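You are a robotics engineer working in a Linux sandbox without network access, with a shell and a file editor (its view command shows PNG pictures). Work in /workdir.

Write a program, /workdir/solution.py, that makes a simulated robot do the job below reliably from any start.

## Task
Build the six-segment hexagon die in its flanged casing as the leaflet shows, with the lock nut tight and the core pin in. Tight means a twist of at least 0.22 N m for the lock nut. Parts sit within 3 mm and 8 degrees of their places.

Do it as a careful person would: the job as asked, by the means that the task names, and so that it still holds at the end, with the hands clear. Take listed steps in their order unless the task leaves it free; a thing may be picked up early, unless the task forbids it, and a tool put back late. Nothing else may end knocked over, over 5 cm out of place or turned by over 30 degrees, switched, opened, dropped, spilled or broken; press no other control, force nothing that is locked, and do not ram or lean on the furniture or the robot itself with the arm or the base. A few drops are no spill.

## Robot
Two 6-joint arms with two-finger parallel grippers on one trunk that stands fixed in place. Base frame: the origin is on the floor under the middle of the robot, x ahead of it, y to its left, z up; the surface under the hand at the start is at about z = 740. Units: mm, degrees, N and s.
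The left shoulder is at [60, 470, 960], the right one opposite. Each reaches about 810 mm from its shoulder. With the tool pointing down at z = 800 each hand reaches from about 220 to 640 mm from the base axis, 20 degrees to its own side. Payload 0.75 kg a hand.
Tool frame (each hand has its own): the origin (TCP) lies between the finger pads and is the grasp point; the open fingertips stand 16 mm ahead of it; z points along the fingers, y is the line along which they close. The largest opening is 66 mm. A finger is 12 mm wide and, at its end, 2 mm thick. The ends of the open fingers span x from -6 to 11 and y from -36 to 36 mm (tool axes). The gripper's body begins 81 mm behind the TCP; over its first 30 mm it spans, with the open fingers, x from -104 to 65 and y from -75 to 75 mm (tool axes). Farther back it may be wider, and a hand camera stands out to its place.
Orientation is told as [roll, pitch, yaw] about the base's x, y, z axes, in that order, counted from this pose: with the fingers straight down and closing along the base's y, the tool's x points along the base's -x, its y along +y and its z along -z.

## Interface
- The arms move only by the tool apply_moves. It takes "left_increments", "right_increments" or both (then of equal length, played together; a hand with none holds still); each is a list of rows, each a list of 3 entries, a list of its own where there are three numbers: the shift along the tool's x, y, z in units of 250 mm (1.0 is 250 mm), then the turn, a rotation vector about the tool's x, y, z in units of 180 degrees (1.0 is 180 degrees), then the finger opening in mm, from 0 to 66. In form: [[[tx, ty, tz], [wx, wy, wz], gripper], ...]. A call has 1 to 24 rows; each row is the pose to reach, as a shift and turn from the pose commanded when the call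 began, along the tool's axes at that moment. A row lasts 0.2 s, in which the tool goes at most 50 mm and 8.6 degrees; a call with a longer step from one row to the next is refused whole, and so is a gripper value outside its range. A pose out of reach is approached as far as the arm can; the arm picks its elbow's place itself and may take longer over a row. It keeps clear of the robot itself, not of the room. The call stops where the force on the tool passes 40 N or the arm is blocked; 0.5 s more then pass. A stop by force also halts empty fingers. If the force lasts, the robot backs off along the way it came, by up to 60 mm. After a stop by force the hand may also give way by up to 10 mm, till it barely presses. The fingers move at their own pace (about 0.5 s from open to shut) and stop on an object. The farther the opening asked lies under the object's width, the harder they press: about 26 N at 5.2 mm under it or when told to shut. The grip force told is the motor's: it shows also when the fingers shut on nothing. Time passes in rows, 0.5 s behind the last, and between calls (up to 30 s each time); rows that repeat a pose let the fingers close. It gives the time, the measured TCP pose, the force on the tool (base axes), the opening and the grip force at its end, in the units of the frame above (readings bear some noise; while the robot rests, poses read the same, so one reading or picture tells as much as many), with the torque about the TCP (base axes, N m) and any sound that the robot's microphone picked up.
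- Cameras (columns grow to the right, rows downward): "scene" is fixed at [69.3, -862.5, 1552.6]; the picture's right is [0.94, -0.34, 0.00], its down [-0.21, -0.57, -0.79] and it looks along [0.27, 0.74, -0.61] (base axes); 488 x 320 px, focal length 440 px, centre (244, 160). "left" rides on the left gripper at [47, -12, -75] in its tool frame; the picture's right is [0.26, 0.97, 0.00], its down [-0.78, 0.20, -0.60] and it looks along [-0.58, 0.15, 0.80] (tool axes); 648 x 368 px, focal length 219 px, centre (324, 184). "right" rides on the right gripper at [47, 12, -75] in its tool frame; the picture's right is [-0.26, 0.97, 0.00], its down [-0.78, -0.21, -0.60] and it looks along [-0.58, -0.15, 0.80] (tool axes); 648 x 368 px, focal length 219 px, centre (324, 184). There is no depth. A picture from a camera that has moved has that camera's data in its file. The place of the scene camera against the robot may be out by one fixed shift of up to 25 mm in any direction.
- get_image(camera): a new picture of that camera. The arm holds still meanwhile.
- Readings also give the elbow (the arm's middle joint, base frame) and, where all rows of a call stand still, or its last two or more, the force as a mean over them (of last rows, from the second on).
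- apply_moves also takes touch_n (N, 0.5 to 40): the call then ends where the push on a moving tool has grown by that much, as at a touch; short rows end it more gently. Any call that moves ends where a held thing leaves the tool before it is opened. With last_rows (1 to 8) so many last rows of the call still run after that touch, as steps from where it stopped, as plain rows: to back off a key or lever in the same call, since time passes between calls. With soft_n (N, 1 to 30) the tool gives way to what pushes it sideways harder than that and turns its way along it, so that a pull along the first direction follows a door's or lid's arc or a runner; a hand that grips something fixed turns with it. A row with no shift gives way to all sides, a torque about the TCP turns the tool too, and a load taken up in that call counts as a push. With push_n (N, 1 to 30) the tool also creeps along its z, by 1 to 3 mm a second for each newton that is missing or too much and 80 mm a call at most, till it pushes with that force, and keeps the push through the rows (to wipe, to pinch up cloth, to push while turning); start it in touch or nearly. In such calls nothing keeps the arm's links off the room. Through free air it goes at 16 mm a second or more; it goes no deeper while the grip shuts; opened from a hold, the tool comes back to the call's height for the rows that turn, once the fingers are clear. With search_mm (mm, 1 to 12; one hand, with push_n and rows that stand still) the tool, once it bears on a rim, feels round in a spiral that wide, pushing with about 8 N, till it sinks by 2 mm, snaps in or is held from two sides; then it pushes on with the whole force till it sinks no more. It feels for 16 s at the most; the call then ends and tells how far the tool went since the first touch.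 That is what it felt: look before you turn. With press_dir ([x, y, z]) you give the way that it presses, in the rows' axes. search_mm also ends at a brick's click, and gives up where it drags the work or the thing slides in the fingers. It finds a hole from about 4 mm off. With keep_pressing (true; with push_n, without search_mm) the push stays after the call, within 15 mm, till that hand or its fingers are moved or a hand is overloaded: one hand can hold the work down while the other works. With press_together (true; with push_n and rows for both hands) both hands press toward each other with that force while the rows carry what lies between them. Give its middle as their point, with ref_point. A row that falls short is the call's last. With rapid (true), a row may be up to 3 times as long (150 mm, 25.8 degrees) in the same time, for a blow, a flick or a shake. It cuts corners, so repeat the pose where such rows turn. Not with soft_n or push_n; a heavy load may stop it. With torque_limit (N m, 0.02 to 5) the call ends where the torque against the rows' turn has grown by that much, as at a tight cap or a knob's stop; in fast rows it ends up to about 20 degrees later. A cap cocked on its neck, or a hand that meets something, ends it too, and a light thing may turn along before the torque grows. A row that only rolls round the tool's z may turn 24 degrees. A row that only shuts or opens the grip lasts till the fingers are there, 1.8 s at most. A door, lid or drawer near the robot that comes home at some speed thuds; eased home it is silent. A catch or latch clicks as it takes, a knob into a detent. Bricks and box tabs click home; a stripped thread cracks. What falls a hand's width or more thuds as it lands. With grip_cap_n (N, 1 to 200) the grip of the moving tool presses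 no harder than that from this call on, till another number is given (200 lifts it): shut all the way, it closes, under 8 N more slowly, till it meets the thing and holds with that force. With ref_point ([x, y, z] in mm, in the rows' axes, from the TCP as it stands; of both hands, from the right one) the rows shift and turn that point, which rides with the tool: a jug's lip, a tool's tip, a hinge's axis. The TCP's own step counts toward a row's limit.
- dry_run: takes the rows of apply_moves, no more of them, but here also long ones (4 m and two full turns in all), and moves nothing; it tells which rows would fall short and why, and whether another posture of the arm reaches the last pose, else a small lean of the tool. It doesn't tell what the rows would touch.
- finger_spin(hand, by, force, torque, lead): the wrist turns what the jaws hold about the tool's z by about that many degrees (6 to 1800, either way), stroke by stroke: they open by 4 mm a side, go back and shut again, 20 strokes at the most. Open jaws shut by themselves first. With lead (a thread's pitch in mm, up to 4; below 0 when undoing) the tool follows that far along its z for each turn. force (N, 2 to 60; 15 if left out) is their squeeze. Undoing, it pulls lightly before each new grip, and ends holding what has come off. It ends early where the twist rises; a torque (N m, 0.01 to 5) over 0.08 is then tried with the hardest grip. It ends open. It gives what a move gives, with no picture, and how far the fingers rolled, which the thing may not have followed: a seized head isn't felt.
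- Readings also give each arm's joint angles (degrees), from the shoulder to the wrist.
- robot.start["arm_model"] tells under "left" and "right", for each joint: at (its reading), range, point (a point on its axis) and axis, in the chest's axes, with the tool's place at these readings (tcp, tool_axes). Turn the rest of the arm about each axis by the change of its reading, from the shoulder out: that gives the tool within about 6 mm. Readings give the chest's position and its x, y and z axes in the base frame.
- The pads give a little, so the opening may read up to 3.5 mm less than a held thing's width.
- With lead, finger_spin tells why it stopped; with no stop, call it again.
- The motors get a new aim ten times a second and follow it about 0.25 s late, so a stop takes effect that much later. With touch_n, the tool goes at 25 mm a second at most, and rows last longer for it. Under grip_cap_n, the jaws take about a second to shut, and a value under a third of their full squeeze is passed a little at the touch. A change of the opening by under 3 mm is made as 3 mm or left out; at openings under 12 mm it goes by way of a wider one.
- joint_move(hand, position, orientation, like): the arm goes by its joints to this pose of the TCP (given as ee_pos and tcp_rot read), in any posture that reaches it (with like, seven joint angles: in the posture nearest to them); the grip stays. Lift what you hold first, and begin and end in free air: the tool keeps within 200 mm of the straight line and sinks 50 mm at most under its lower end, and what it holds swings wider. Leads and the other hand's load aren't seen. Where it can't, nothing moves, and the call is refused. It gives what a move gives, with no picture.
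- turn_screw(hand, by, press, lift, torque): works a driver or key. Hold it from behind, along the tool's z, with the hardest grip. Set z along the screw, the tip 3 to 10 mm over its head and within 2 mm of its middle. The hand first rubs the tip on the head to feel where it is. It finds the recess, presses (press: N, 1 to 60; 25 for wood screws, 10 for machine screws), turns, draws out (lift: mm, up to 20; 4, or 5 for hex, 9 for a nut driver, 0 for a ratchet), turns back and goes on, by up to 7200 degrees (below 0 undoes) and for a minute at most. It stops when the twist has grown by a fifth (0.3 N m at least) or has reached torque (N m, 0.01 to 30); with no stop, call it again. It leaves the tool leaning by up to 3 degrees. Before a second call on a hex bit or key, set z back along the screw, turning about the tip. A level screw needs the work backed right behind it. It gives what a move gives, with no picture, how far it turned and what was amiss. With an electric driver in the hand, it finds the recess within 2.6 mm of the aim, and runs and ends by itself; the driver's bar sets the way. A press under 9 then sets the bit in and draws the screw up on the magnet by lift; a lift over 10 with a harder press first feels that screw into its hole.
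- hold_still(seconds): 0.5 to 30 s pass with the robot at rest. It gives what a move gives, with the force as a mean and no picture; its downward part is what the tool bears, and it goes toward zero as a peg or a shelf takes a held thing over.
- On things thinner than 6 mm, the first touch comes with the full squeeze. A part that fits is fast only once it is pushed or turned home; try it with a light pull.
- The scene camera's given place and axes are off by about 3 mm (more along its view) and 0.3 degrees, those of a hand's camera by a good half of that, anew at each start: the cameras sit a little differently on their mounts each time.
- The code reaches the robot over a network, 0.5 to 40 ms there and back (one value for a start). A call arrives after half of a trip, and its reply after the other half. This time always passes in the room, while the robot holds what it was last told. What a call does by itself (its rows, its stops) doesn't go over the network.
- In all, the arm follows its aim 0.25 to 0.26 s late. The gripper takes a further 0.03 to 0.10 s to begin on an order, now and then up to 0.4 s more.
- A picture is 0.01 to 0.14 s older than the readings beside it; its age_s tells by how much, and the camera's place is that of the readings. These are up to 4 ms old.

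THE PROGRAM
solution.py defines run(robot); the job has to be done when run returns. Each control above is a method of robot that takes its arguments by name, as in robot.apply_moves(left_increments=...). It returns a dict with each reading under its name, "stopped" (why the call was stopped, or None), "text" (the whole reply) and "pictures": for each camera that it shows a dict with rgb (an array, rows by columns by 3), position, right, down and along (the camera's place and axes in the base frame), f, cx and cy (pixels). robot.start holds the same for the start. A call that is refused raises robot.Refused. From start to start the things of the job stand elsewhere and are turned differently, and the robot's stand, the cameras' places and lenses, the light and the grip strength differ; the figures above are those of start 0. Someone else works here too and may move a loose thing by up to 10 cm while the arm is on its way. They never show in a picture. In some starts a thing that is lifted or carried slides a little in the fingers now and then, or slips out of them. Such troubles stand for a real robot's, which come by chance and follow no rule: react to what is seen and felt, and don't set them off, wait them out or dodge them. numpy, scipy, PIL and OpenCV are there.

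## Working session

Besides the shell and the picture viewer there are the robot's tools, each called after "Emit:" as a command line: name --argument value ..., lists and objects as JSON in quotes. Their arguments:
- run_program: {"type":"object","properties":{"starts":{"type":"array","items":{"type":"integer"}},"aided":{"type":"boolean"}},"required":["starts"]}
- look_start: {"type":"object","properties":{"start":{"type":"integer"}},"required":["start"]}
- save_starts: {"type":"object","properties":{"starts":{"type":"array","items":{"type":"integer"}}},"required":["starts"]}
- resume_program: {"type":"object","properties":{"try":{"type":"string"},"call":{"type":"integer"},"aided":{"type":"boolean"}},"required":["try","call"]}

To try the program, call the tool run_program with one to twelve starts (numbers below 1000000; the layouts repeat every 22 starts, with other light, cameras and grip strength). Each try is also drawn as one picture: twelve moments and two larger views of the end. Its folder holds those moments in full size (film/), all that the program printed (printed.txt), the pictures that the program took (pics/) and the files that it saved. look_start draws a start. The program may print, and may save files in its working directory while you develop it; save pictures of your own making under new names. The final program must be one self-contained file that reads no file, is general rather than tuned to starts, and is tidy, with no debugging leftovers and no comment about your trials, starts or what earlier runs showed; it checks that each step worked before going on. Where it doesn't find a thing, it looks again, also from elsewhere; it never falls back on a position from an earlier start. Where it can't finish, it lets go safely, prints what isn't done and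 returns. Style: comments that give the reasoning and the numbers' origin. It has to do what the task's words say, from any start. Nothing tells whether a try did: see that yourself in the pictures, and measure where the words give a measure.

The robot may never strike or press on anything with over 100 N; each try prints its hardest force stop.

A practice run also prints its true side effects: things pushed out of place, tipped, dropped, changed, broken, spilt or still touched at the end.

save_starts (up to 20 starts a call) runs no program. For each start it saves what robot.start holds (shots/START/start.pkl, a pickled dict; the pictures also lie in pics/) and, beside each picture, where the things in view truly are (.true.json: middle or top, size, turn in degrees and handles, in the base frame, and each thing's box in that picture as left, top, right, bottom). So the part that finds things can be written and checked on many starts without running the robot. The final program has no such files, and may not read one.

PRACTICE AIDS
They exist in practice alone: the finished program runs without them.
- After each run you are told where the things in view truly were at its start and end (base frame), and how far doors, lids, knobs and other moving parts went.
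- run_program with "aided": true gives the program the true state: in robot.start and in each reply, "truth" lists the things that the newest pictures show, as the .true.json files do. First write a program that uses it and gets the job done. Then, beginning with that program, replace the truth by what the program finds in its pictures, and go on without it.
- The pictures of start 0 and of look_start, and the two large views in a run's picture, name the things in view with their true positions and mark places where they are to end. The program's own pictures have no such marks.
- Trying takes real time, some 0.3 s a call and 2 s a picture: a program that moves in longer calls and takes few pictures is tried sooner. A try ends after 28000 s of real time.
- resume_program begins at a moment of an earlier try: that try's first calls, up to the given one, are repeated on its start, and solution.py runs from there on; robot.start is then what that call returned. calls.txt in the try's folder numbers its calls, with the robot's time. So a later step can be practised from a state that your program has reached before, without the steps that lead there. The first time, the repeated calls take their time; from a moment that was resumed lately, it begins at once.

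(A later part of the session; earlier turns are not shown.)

Emit:
resume_program --try "014_start0" --call 230 --aided true

```text
start 0: the program ran to its end; ended at 398 s after 0 calls; force stops 0; side effects: none; picture: runs/016_start0/film.png
truly, at the start (base frame, mm): flanged casing middle [333.0, -122.0, 757.0], turned 169.0 degrees; hex ejector middle [540.0, 58.0, 759.0], turned 121.0 degrees; carbide segment middle [384.0, -45.0, 754.0], turned 35.0 degrees; carbide segment middle [460.0, 226.0, 754.0], turned -21.0 degrees; carbide segment middle [518.0, 276.0, 754.0], turned 130.0 degrees; carbide segment middle [551.0, 22.0, 754.0], turned 65.0 degrees; carbide segment middle [336.0, -6.0, 754.0], turned -152.0 degrees; carbide segment middle [453.0, 38.0, 754.0], turned 98.0 degrees; clamp ring middle [400.0, 194.0, 748.0], turned -173.0 degrees; core pin middle [556.0, -133.0, 779.0], turned -100.0 degrees; lock nut middle [428.0, -212.0, 755.0], turned 102.0 degrees; pin block middle [559.0, -112.0, 753.0], turned -100.0 degrees; blue piercing punch middle [510.0, 421.0, 779.0], turned -90.0 degrees; keeper disc middle [390.0, 475.0, 748.0], turned -75.0 degrees; thumb nut middle [285.0, 500.0, 748.0], turned -90.0 degrees; punch stand middle [510.0, 465.0, 752.0], turned -90.0 degrees
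truly, at the end (base frame, mm): flanged casing middle [333.0, -122.0, 757.0], turned 169.0 degrees; hex ejector middle [333.0, -122.0, 767.0], turned 49.0 degrees; carbide segment middle [338.0, -134.0, 776.0], turned -71.0 degrees; carbide segment middle [460.0, 226.0, 754.0], turned -21.0 degrees; carbide segment middle [518.0, 276.0, 754.0], turned 130.0 degrees; carbide segment middle [551.0, 22.0, 754.0], turned 65.0 degrees; carbide segment middle [325.0, -132.0, 776.0], turned -131.0 degrees; carbide segment middle [453.0, 38.0, 754.0], turned 98.0 degrees; clamp ring middle [400.0, 194.0, 748.0], turned -173.0 degrees; core pin middle [556.0, -133.0, 779.0], turned -100.0 degrees; lock nut middle [428.0, -212.0, 755.0], turned 102.0 degrees; pin block middle [559.0, -112.0, 753.0], turned -100.0 degrees; thumb nut middle [285.0, 500.0, 748.0], turned -90.0 degrees; keeper disc middle [390.0, 475.0, 748.0], turned -75.0 degrees; blue piercing punch middle [510.0, 421.0, 779.0], turned -90.0 degrees; yellow hexagon punch middle [510.0, 465.0, 778.0], turned -90.0 degrees
EXC Trouble('no way to take hold of the segment')
calls 230 real 405
```

```bash
cd /workdir && wc -l src/*.py dev/*.py dev/*.sh
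```

```text
    86 src/10_base.py
   217 src/20_arm.py
   111 src/30_shapes.py
   150 src/40_view.py
   196 src/50_scene.py
   143 src/55_search.py
    83 src/60_grips.py
   220 src/70_bench.py
   153 src/80_hands.py
   230 src/90_job.py
    13 dev/an1.py
    15 dev/an10.py
    15 dev/an11.py
    14 dev/an2.py
    31 dev/an3.py
    54 dev/an4.py
    16 dev/an5.py
    10 dev/an6.py
    32 dev/an7.py
    51 dev/an8.py
    24 dev/an9.py
    29 dev/base0.py
    49 dev/base1.py
    20 dev/blob0.py
     9 dev/crop.py
    61 dev/dims.py
     4 dev/ed.py
    27 dev/exp1.py
    23 dev/exp2.py
   128 dev/hooks.py
    29 dev/kin.py
     6 dev/layouts.py
    23 dev/lib.py
    15 dev/mont.py
    17 dev/ov.py
    16 dev/plot.py
   188 dev/vis0.py
    13 dev/x1.py
    33 dev/x2.py
     6 dev/build.sh
     4 dev/lg.sh
  2564 total
```

```bash
cd /workdir && cat src/10_base.py src/20_arm.py src/30_shapes.py
```

```text
"""Builds the six-segment hexagon die: casing, ejector, segments, clamp ring, lock nut, core pin.

Units are mm and degrees; poses are 4 x 4 matrices, in the base frame unless said otherwise.
"""
import copy
import functools

import cv2
import numpy as np
from scipy.ndimage import maximum_filter
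from scipy.optimize import least_squares
from scipy.spatial import ConvexHull
from scipy.spatial.transform import Rotation

TABLE = 740.0                       # height of the bench, from the robot's description
UP = np.array([0.0, 0.0, 1.0])
DOWN = np.diag([-1.0, 1.0, -1.0])   # the tool's axes at roll = pitch = yaw = 0
RAD = np.pi / 180
norm = np.linalg.norm


class Trouble(Exception):
    """A step did not work; the caller may try it again."""


# ---------------------------------------------------------------------------- geometry

def rot(vector):
    return Rotation.from_rotvec(np.asarray(vector, float) * RAD).as_matrix()


def rotvec(R):
    return Rotation.from_matrix(R).as_rotvec() / RAD


def about(axis, angle):
    """Turn about the x, y or z axis (0, 1, 2), for one angle or many."""
    c, s = np.cos(angle * RAD), np.sin(angle * RAD)
    i, j = (axis + 1) % 3, (axis + 2) % 3
    R = np.zeros(np.shape(angle) + (3, 3))
    R[..., axis, axis], R[..., i, i], R[..., i, j], R[..., j, i], R[..., j, j] = 1, c, -s, s, c
    return R


def pose(p=(0, 0, 0), R=None):
    T = np.eye(4)
    T[:3, 3] = p
    if R is not None:
        T[:3, :3] = R
    return T


def inverse(T):
    return pose(-T[:3, :3].T @ T[:3, 3], T[:3, :3].T)


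def apply(T, points):
    return np.asarray(points, float) @ T[:3, :3].T + T[:3, 3]


def step_pose(x):
    """The pose of a shift x[:3] and a rotation vector x[3:]."""
    return pose(x[:3], rot(x[3:]))


def pose_step(T):
    return np.r_[T[:3, 3], rotvec(T[:3, :3])]


def raised(T, height):
    return pose(height * UP) @ T


def wrap(angle, period=360.0):
    return (angle + period / 2) % period - period / 2


def heading(vector):
    return np.arctan2(vector[..., 1], vector[..., 0]) / RAD


def tool_axes(yaw, lean=0.0):
    """Fingers down and turned by yaw; lean swings them about their closing line, ahead if positive."""
    return about(2, yaw) @ about(1, -lean) @ DOWN


# ---------------------------------------------------------------------------- the arms

LINK_TO_TOOL = np.array([[0.0, 0, 1], [0, 1, 0], [-1, 0, 0]])
UPPER_ARM_KINK = 11.31              # the elbow stands 60 mm ahead of the 300 mm upper arm
# How far the true arm may differ from its readings (one standard deviation): six joint offsets,
# the shoulder's shift and tilt, two link lengths, the droop of three joints per metre of lever,
# and the hand's shift and turn.
ARM_SPREAD = np.array([2, 2, 2, 4, 3, 2, 6, 6, 6, .4, .4, 2, 2, 1.5, 1.5, 1, 2, 2, 2, .3, .3, .3])
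# Joint friction as a dead band, measured by rocking the joints: its half width, how far gravity
# shifts its middle per metre of lever, and the scatter of a joint's resting place.
SLACK = np.array([.3, .85, .25, .12, .12, .3])
SAG = np.array([0, 2.3, 2.2, 0, 0, 0])
SCATTER = np.array([.1, .15, .25, .12, .22, .12])


class Arm:
    """One arm: its kinematics, what has been learned about their errors, and its moves.

    Joint friction acts as a dead band: a joint comes to rest `slack` short of its aim, around
    a `sag` that gravity sets. Every aim is corrected for both, and each free move refines them.
    """

    def __init__(self, robot, name):
        self.robot, self.name = robot, name
        self.side = 1 if name == "left" else -1
        model = robot.start["arm_model"][name]
        points = np.array(model["point"])
        self.shoulder = points[1] + robot.start["chest position"]
        self.links = (norm(points[3] - points[1]), norm(points[5] - points[3]),
                      norm(model["tcp"] - points[5]))
        self.limits = np.array(model["range"])[[0, 1, 3, 4, 5, 6]]
        self.errors, self.wobble = np.zeros(len(ARM_SPREAD)), np.zeros(6)
        self.slack, self.extra_sag = SLACK.copy(), np.zeros(6)
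        self.doubt = np.array([np.diag([.1 + s / 7, k / 3]) ** 2 for s, k in zip(SAG, SLACK)])     # of those two
        self.grip, self.held = 66.0, None
        self.q = np.array(model["at"])[[0, 1, 3, 4, 5, 6]] * [-self.side, 1, 1, -self.side, 1, -self.side]
        self.read(robot.start)
        self.aim = self.q.copy()
        camera = robot.start["pictures"][name]
        self.mount = inverse(self.forward(self.q)) @ camera_pose(camera)

    # -- kinematics; the left arm's mirrored joints are counted like the right arm's

    def forward(self, q, stretch=(0, 0)):
        upper, fore, hand = self.links
        a, b = (q[1] + UPPER_ARM_KINK) * RAD, (q[1] + q[2]) * RAD
        upper, fore = upper + stretch[0], fore + stretch[1]
        waist = about(2, q[0])
        wrist = waist @ [upper * np.sin(a) + fore * np.sin(b), 0, upper * np.cos(a) + fore * np.cos(b)]
        R = waist @ about(1, q[1] + q[2] - 90) @ about(0, q[3]) @ about(1, q[4]) @ about(0, q[5])
        return pose(self.shoulder + wrist + hand * R[:, 0], R @ LINK_TO_TOOL)

    def solve(self, T, stretch=(0, 0)):
        """Joint angles for a pose or many, elbow up; beyond reach the arm just points there."""
        upper, fore, hand = self.links + np.r_[stretch, 0]
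        w = T[..., :3, 3] - hand * T[..., :3, 2] - self.shoulder
        bend = np.arccos(np.clip(((w * w).sum(-1) - upper ** 2 - fore ** 2) / (2 * upper * fore), -1, 1))
        a = np.arctan2(norm(w[..., :2], axis=-1), w[..., 2]) - np.arctan2(fore * np.sin(bend), upper + fore * np.cos(bend))
        R = about(1, 90 - (a + bend) / RAD) @ about(2, -heading(w)) @ T[..., :3, :3] @ LINK_TO_TOOL.T
        wrist = (np.arctan2(R[..., 1, 0], -R[..., 2, 0]), np.arccos(np.clip(R[..., 0, 0], -1, 1)),
                 np.arctan2(R[..., 0, 1], R[..., 0, 2]))
        return np.stack([heading(w) * RAD, a, bend, *wrist], -1) / RAD + [0, -UPPER_ARM_KINK, UPPER_ARM_KINK, 0, 0, 0]

    def levers(self, q):
        """How far the tool stands out from the joints that bear it, in metres."""
        upper, fore, hand = np.sin(np.array([q[..., 1] + UPPER_ARM_KINK, q[..., 1] + q[..., 2], q[..., [1, 2, 4]].sum(-1)]) * RAD)
        a, b, c = upper * self.links[0], fore * self.links[1], hand * self.links[2]
        return np.stack([0 * a, a + b + c, b + c, 0 * a, c, 0 * a], -1) / 1000

    def sag(self, q):
        return SAG * self.levers(q) + self.extra_sag

    def flaws(self, errors=None, wobble=None):
        """The errors, as the shoulder's step, joint offsets, droops, longer links and the hand's step."""
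        e = self.errors if errors is None else errors
        tilt = about(0, e[9]) @ about(1, e[10])
        hand = e[16:22] + (self.wobble if wobble is None else wobble)
        return (pose(self.shoulder + e[6:9] - tilt @ self.shoulder, tilt), e[:6], np.array([0, e[13], e[14], 0, e[15], 0]),
                e[11:13], pose(hand[:3], about(0, hand[3]) @ about(1, hand[4]) @ about(2, hand[5])))

    def true_pose(self, q=None, errors=None, wobble=None):
        """Where the tool truly is at these joint readings."""
        q = self.q if q is None else q
        shoulder, offsets, droops, longer, hand = self.flaws(errors, wobble)
        return shoulder @ self.forward(q + offsets + droops * self.levers(q), longer) @ hand

    def readings(self, T):
        """The joint readings at which the tool truly is at T, and the strain: the distance from the
        shoulder to the wrist, which is infinite where the joints can't go."""
        shoulder, offsets, droops, longer, hand = self.flaws()
        q = bent = self.solve(inverse(shoulder) @ T @ inverse(hand), longer)
        for _ in range(3):
            q = bent - offsets - droops * self.levers(q)
        bend = np.maximum(np.minimum(q, bent)[..., 2] - UPPER_ARM_KINK, 0) * RAD
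        strain = np.hypot(self.links[0] + self.links[1] * np.cos(bend), self.links[1] * np.sin(bend))
        inside = (q > self.limits[:, 0] + 5) & (q < self.limits[:, 1] - [5, 2, 5, 5, 5, 5])
        return q, np.where(inside.all(-1) & (q[..., 4] > 12), strain, np.inf)

    def joints_for(self, T, spare=2.0):
        """Those readings, or None if T can't be reached with so much to spare."""
        q, strain = self.readings(T)
        return q if strain < self.links[0] + self.links[1] - spare else None

    # -- moves

    def read(self, reply):
        self.reply = reply
        R = Rotation.from_euler("xyz", reply[self.name + "_tcp_rot"], degrees=True).as_matrix() @ DOWN
        q = self.solve(pose(reply[self.name + "_ee_pos"], R))
        self.q = self.q + wrap(q - self.q)
        self.q[5] = -self.side * reply[self.name + "_joint angles"][6] + wrap(
            q[5] + self.side * reply[self.name + "_joint angles"][6])
        self.opening = reply[self.name + "_opening"]

    def resync(self):
        """Give the arm a known aim again, where it stands; needed after a call that changed the aim."""
        self.aim = self.q - self.sag(self.q)
        T = self.forward(self.aim)
        angles = Rotation.from_matrix(T[:3, :3] @ DOWN).as_euler("xyz", degrees=True)
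        try:
            self.read(self.robot.joint_move(hand=self.name, position=T[:3, 3].tolist(), orientation=angles.tolist()))
        except self.robot.Refused:
            pass                    # The aim is then off by the dead band at most, which `sag` takes up.

    def send(self, aims, **options):
        """Play these joint aims, one to a row; a step too long for a row is split."""
        poses, last = [], self.aim
        for aim in aims:
            step = pose_step(inverse(self.forward(last)) @ self.forward(aim))
            n = int(max(norm(step[:3]) / 46, norm(step[3:]) / 8.2)) + 1
            poses += [self.forward(last + (aim - last) * (k + 1) / n) for k in range(n)]
            last = aim
        origin = self.forward(self.aim)
        for i in range(0, len(poses), 20):      # 20 rows turn by less than half a circle
            steps = [pose_step(inverse(origin) @ T) for T in poses[i:i + 20]]
            rows = [[(s[:3] / 250).tolist(), (s[3:] / 180).tolist(), float(self.grip)] for s in steps]
            reply = self.robot.apply_moves(**{self.name + "_increments": rows}, **options)
            self.read(reply)
            origin = poses[i + len(rows) - 1]
            if reply["stopped"] or "short by" in reply["text"]:
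                self.resync()
                raise Trouble("the %s arm's move ended early (%s)" % (self.name, reply["stopped"] or "fell short"))
        self.aim = last

    def follow(self, path, free=True):
        """Lead the joints through these readings, each aim set beyond its dead band.

        The last aim lies in the middle of the band, so that the joints don't creep on. `free`
        says that the tool touches nothing, so that what is missing at the end is the joints' own doing.
        """
        start, last, way, aims = self.q, self.q, np.zeros(6), []
        for q in path:
            moving = np.abs(q - last) > .02
            way = np.where(moving, np.sign(q - last), way)
            last = np.where(moving, q, last)
            aims.append(last - self.sag(last) + way * self.slack)
        self.send(aims + [aims[-1], last - self.sag(last)])
        self.doubt[:, 0, 0] += (.02 + .03 * SAG) ** 2 * (.3 + norm((last - start)[:5]) / 5)
        for j in np.flatnonzero(free & (way != 0) & (np.abs(self.q - start) > .1)):
            h = np.array([1, -way[j]])      # a Kalman filter for the joint's sag and slack
            gain = self.doubt[j] @ h / (h @ self.doubt[j] @ h + SCATTER[j] ** 2)
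            self.doubt[j] -= np.outer(gain, h @ self.doubt[j])
            self.extra_sag[j] += gain[0] * (self.q - last)[j]
            self.slack[j] = np.clip(self.slack[j] + gain[1] * (self.q - last)[j], .03, 2)

    def line(self, start, goal, speed=200.0):
        """Joint readings, one to a row, for a straight move that eases out so that the joints don't coast."""
        A, B = self.forward(start), self.forward(goal)
        swing = np.arccos(np.clip(A[:3, 2] @ B[:3, 2], -1, 1)) / RAD
        roll = abs((goal - start) @ [-1, 0, 0, 0, 0, 1])
        rows = max(norm(B[:3, 3] - A[:3, 3]) / (.2 * speed), np.hypot(swing, roll) / 7.5)
        n = 3
        while True:
            pace = np.minimum(np.minimum(.5 * np.arange(1, n + 1), 12 / speed * np.arange(n, 0, -1) ** 2), 1)
            if pace.sum() >= rows:
                break
            n += 1
        path = []
        for f in np.cumsum(pace) / pace.sum():
            # The roll is led as a joint, so it never takes the way through its end stop.
            z = (1 - f) * A[:3, 2] + f * B[:3, 2]
            z /= norm(z)
            y = np.cross(z, [1, 0, 0]) if abs(z[0]) < .8 else np.cross(z, [0, 1, 0])
            y /= norm(y)
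            q = self.solve(pose((1 - f) * A[:3, 3] + f * B[:3, 3], np.c_[np.cross(y, z), y, z]))
            q[5] = (1 - f) * start[5] + f * goal[5]
            path.append(q)
        return path

    def move(self, T, speed=200.0, free=True):
        """Go straight to the true pose T."""
        goal = self.joints_for(T)
        if goal is None:
            raise Trouble("out of the %s arm's reach" % self.name)
        self.follow(self.line(self.q, goal, speed), free)

    def miss(self, T):
        """The shift and turn that lead from the tool's true pose to T."""
        now = self.true_pose()
        return np.r_[T[:3, 3] - now[:3, 3], rotvec(T[:3, :3] @ now[:3, :3].T)]

    def settle(self, T, within=1.0, tries=3):
        """Creep closer to T. Every move scatters by about a millimetre, so it may take a few."""
        for _ in range(tries):
            miss = self.miss(T)
            if norm(miss[:2]) < within and abs(miss[2]) < 1.3 * within and norm(miss[3:]) < .6 + within / 2:
                return
            self.move(T, 30)

    def fingers(self, opening):
        self.grip = opening
        self.send([self.aim] * 4)


def camera_pose(picture):
    axes = np.c_[picture["right"], picture["down"], picture["along"]]
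    return pose(picture["position"], Rotation.from_matrix(axes).as_matrix())


# ---------------------------------------------------------------------------- shapes

def polygon(corners, radius, first=0.0):
    angles = (first + np.arange(corners) * 360 / corners) * RAD
    return radius * np.c_[np.cos(angles), np.sin(angles)]


def circle(diameter):
    return polygon(48, diameter / 2)


def hexagon(across_flats):
    return polygon(6, across_flats / np.sqrt(3), 30)


def oblong(x, y):
    return np.array([[-x, -y], [x, -y], [x, y], [-x, y]]) / 2


def level(outline, z):
    return np.c_[outline, np.full(len(outline), float(z))]


class Shape:
    """A part as a camera sees it: points along its edges, and convex cells that may hide them.

    `solids` and `hollows` are stacks of (height, outline); the origin is the middle of the foot.
    The shape looks the same after a turn by `period`.
    """

    def __init__(self, solids, hollows=(), period=360):
        self.period, self.cells, self.views, edges = period, [], {}, []
        for stack, sign in [(s, 1) for s in solids] + [(h, -1) for h in hollows]:
            rims = [level(outline, z) for z, outline in stack]
            for rim in rims:
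                edges += [(a, b, 0 * a, 0 * a) for a, b in zip(rim, np.roll(rim, -1, 0))]
            for low, high in zip(rims, rims[1:]):
                faces = np.cross(np.roll(low, -1, 0) - low, high - low)
                faces /= norm(faces, axis=1)[:, None]
                self.cells.append((np.r_[faces, [-UP, UP]], np.r_[(faces * low).sum(1), -low[0, 2], high[0, 2]], sign))
                for a, b, m, n in zip(low, high, faces, np.roll(faces, 1, 0)):
                    smooth = m @ n > .97        # such an edge shows only as part of the outline
                    edges.append((a, b, m * smooth, n * smooth))
        rows = []
        for a, b, m, n in edges:
            count = int(round(norm(b - a) / 1.3)) or int(a[2] == b[2])
            rows += [(a + (b - a) * (k + .5) / count, (b - a) / count, m, n) for k in range(count)]
        self.points, self.tangents, self.faces, self.next_faces = np.array(rows).transpose(1, 0, 2)
        self.hull = np.concatenate([level(outline, z) for stack in solids for z, outline in stack])
        self.height = self.hull[:, 2].max()
        self.middle = (self.hull.min(0) + self.hull.max(0)) / 2
        self.radius = norm(self.hull - self.middle, axis=1).max()

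    def hides(self, points, eye):
        """Whether the lines from these points to the eye pass through the material."""
        rays, inside = eye - points, 0
        for faces, offsets, sign in self.cells:
            rate = rays @ faces.T
            reach = (offsets - points @ faces.T) / np.where(np.abs(rate) < 1e-9, 1e-9, rate)
            leave = np.where(rate > -1e-9, reach, 1).min(1, initial=1)
            enter = np.where(rate > -1e-9, 0, reach).max(1, initial=0)
            inside = inside + sign * np.maximum(leave - enter, 0)
        return inside * norm(rays, axis=1) > .4

    def edges(self, eye):
        """The edge points and their tangents that are in sight of the eye."""
        rays = eye - self.points
        i = np.flatnonzero((rays * self.faces).sum(1) * (rays * self.next_faces).sum(1) <= 0)
        i = i[~self.hides(self.points[i], eye)]
        return self.points[i], self.tangents[i]

    def sketch(self, eye):
        """About 60 of those points, remembered for each direction of view."""
        way = (eye - self.middle) / norm(eye - self.middle)
        key = tuple(np.rint(way * 8))
        if key not in self.views:
            points, tangents = self.edges(self.middle + 250 * np.array(key) / norm(key))
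            weight = np.cumsum(norm(np.cross(tangents, way), axis=1))
            i = np.unique(np.searchsorted(weight, (np.arange(60) + .5) / 60 * weight[-1]))
            self.views[key] = points[i], tangents[i]
        return self.views[key]


# The parts' sizes were measured in the hand cameras' pictures. A small chamfer shows as one edge.
SEGMENT_SEAT = 12.9                 # from the die's axis to the middle of a seated segment
HOLE_FLOOR, POCKET_FLOOR, BOSS_TOP = 8.0, 22.0, 34.0
WEDGE = np.array([[-5.95, -3.7], [5.95, -10.6], [5.95, 10.6], [-5.95, 3.7]])     # the die's axis lies along -x
FLANGE = np.r_[polygon(72, 46, 2.5)[np.abs(polygon(72, 46, 2.5)[:, 1]) < 28], oblong(71.2, 58.3)]
FLANGE = FLANGE[np.argsort(np.arctan2(FLANGE[:, 1], FLANGE[:, 0]))]
SHAPES = {
    "casing": Shape([[(0, FLANGE), (21.6, FLANGE)], [(21.6, circle(50)), (33, circle(50)), (BOSS_TOP, circle(48.3))]],
                    [[(21.5, hexagon(39)), (BOSS_TOP, hexagon(39))], [(HOLE_FLOOR, hexagon(14.8)), (21.5, hexagon(14.8))]], 180),
    "ejector": Shape([[(.6, hexagon(13.4)), (37.4, hexagon(13.4))]], [[(.6, circle(6.4)), (37.4, circle(6.4))]], 60),
    "segment": Shape([[(.55, WEDGE), (27.45, WEDGE)]]),
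    "ring": Shape([[(0, circle(49)), (16, circle(49))]], [[(0, hexagon(39.2)), (16, hexagon(39.2))]], 60),
    "nut": Shape([[(0, circle(58)), (30, circle(58))]],
                 [[(0, circle(51)), (26, circle(51))], [(26, circle(25)), (30, circle(25))]], 0),
    "pin": Shape([[(0, circle(6)), (53, circle(6))], [(53, circle(12)), (66, circle(12))]], period=0),
    "block": Shape([[(0, oblong(98, 56)), (26, oblong(98, 56))]], period=180),
}

# A finger in the tool frame, its pad at y = 0 and its back towards +y: a wedge, and a bulge at its root.
FINGER = np.array([[-.9, -.2, 16.1], [8.4, -.2, 16.1], [-.9, 2.6, 16.1], [8.4, 2.6, 16.1],
                   [-27.8, 7.0, -60], [24.2, 7.0, -60], [24.2, 34.4, -60], [-27.8, 34.4, -60]])
FINGER_ROOT = np.array([[x, y, z] for x in (-26, 23) for y, z in ((8, -45), (8, -75), (50, -75), (46, -48), (36, -38), (26, -38))], float)


def on_finger(points, side, opening):
    return (points + [0, opening / 2, 0]) * [1, side, 1]
```

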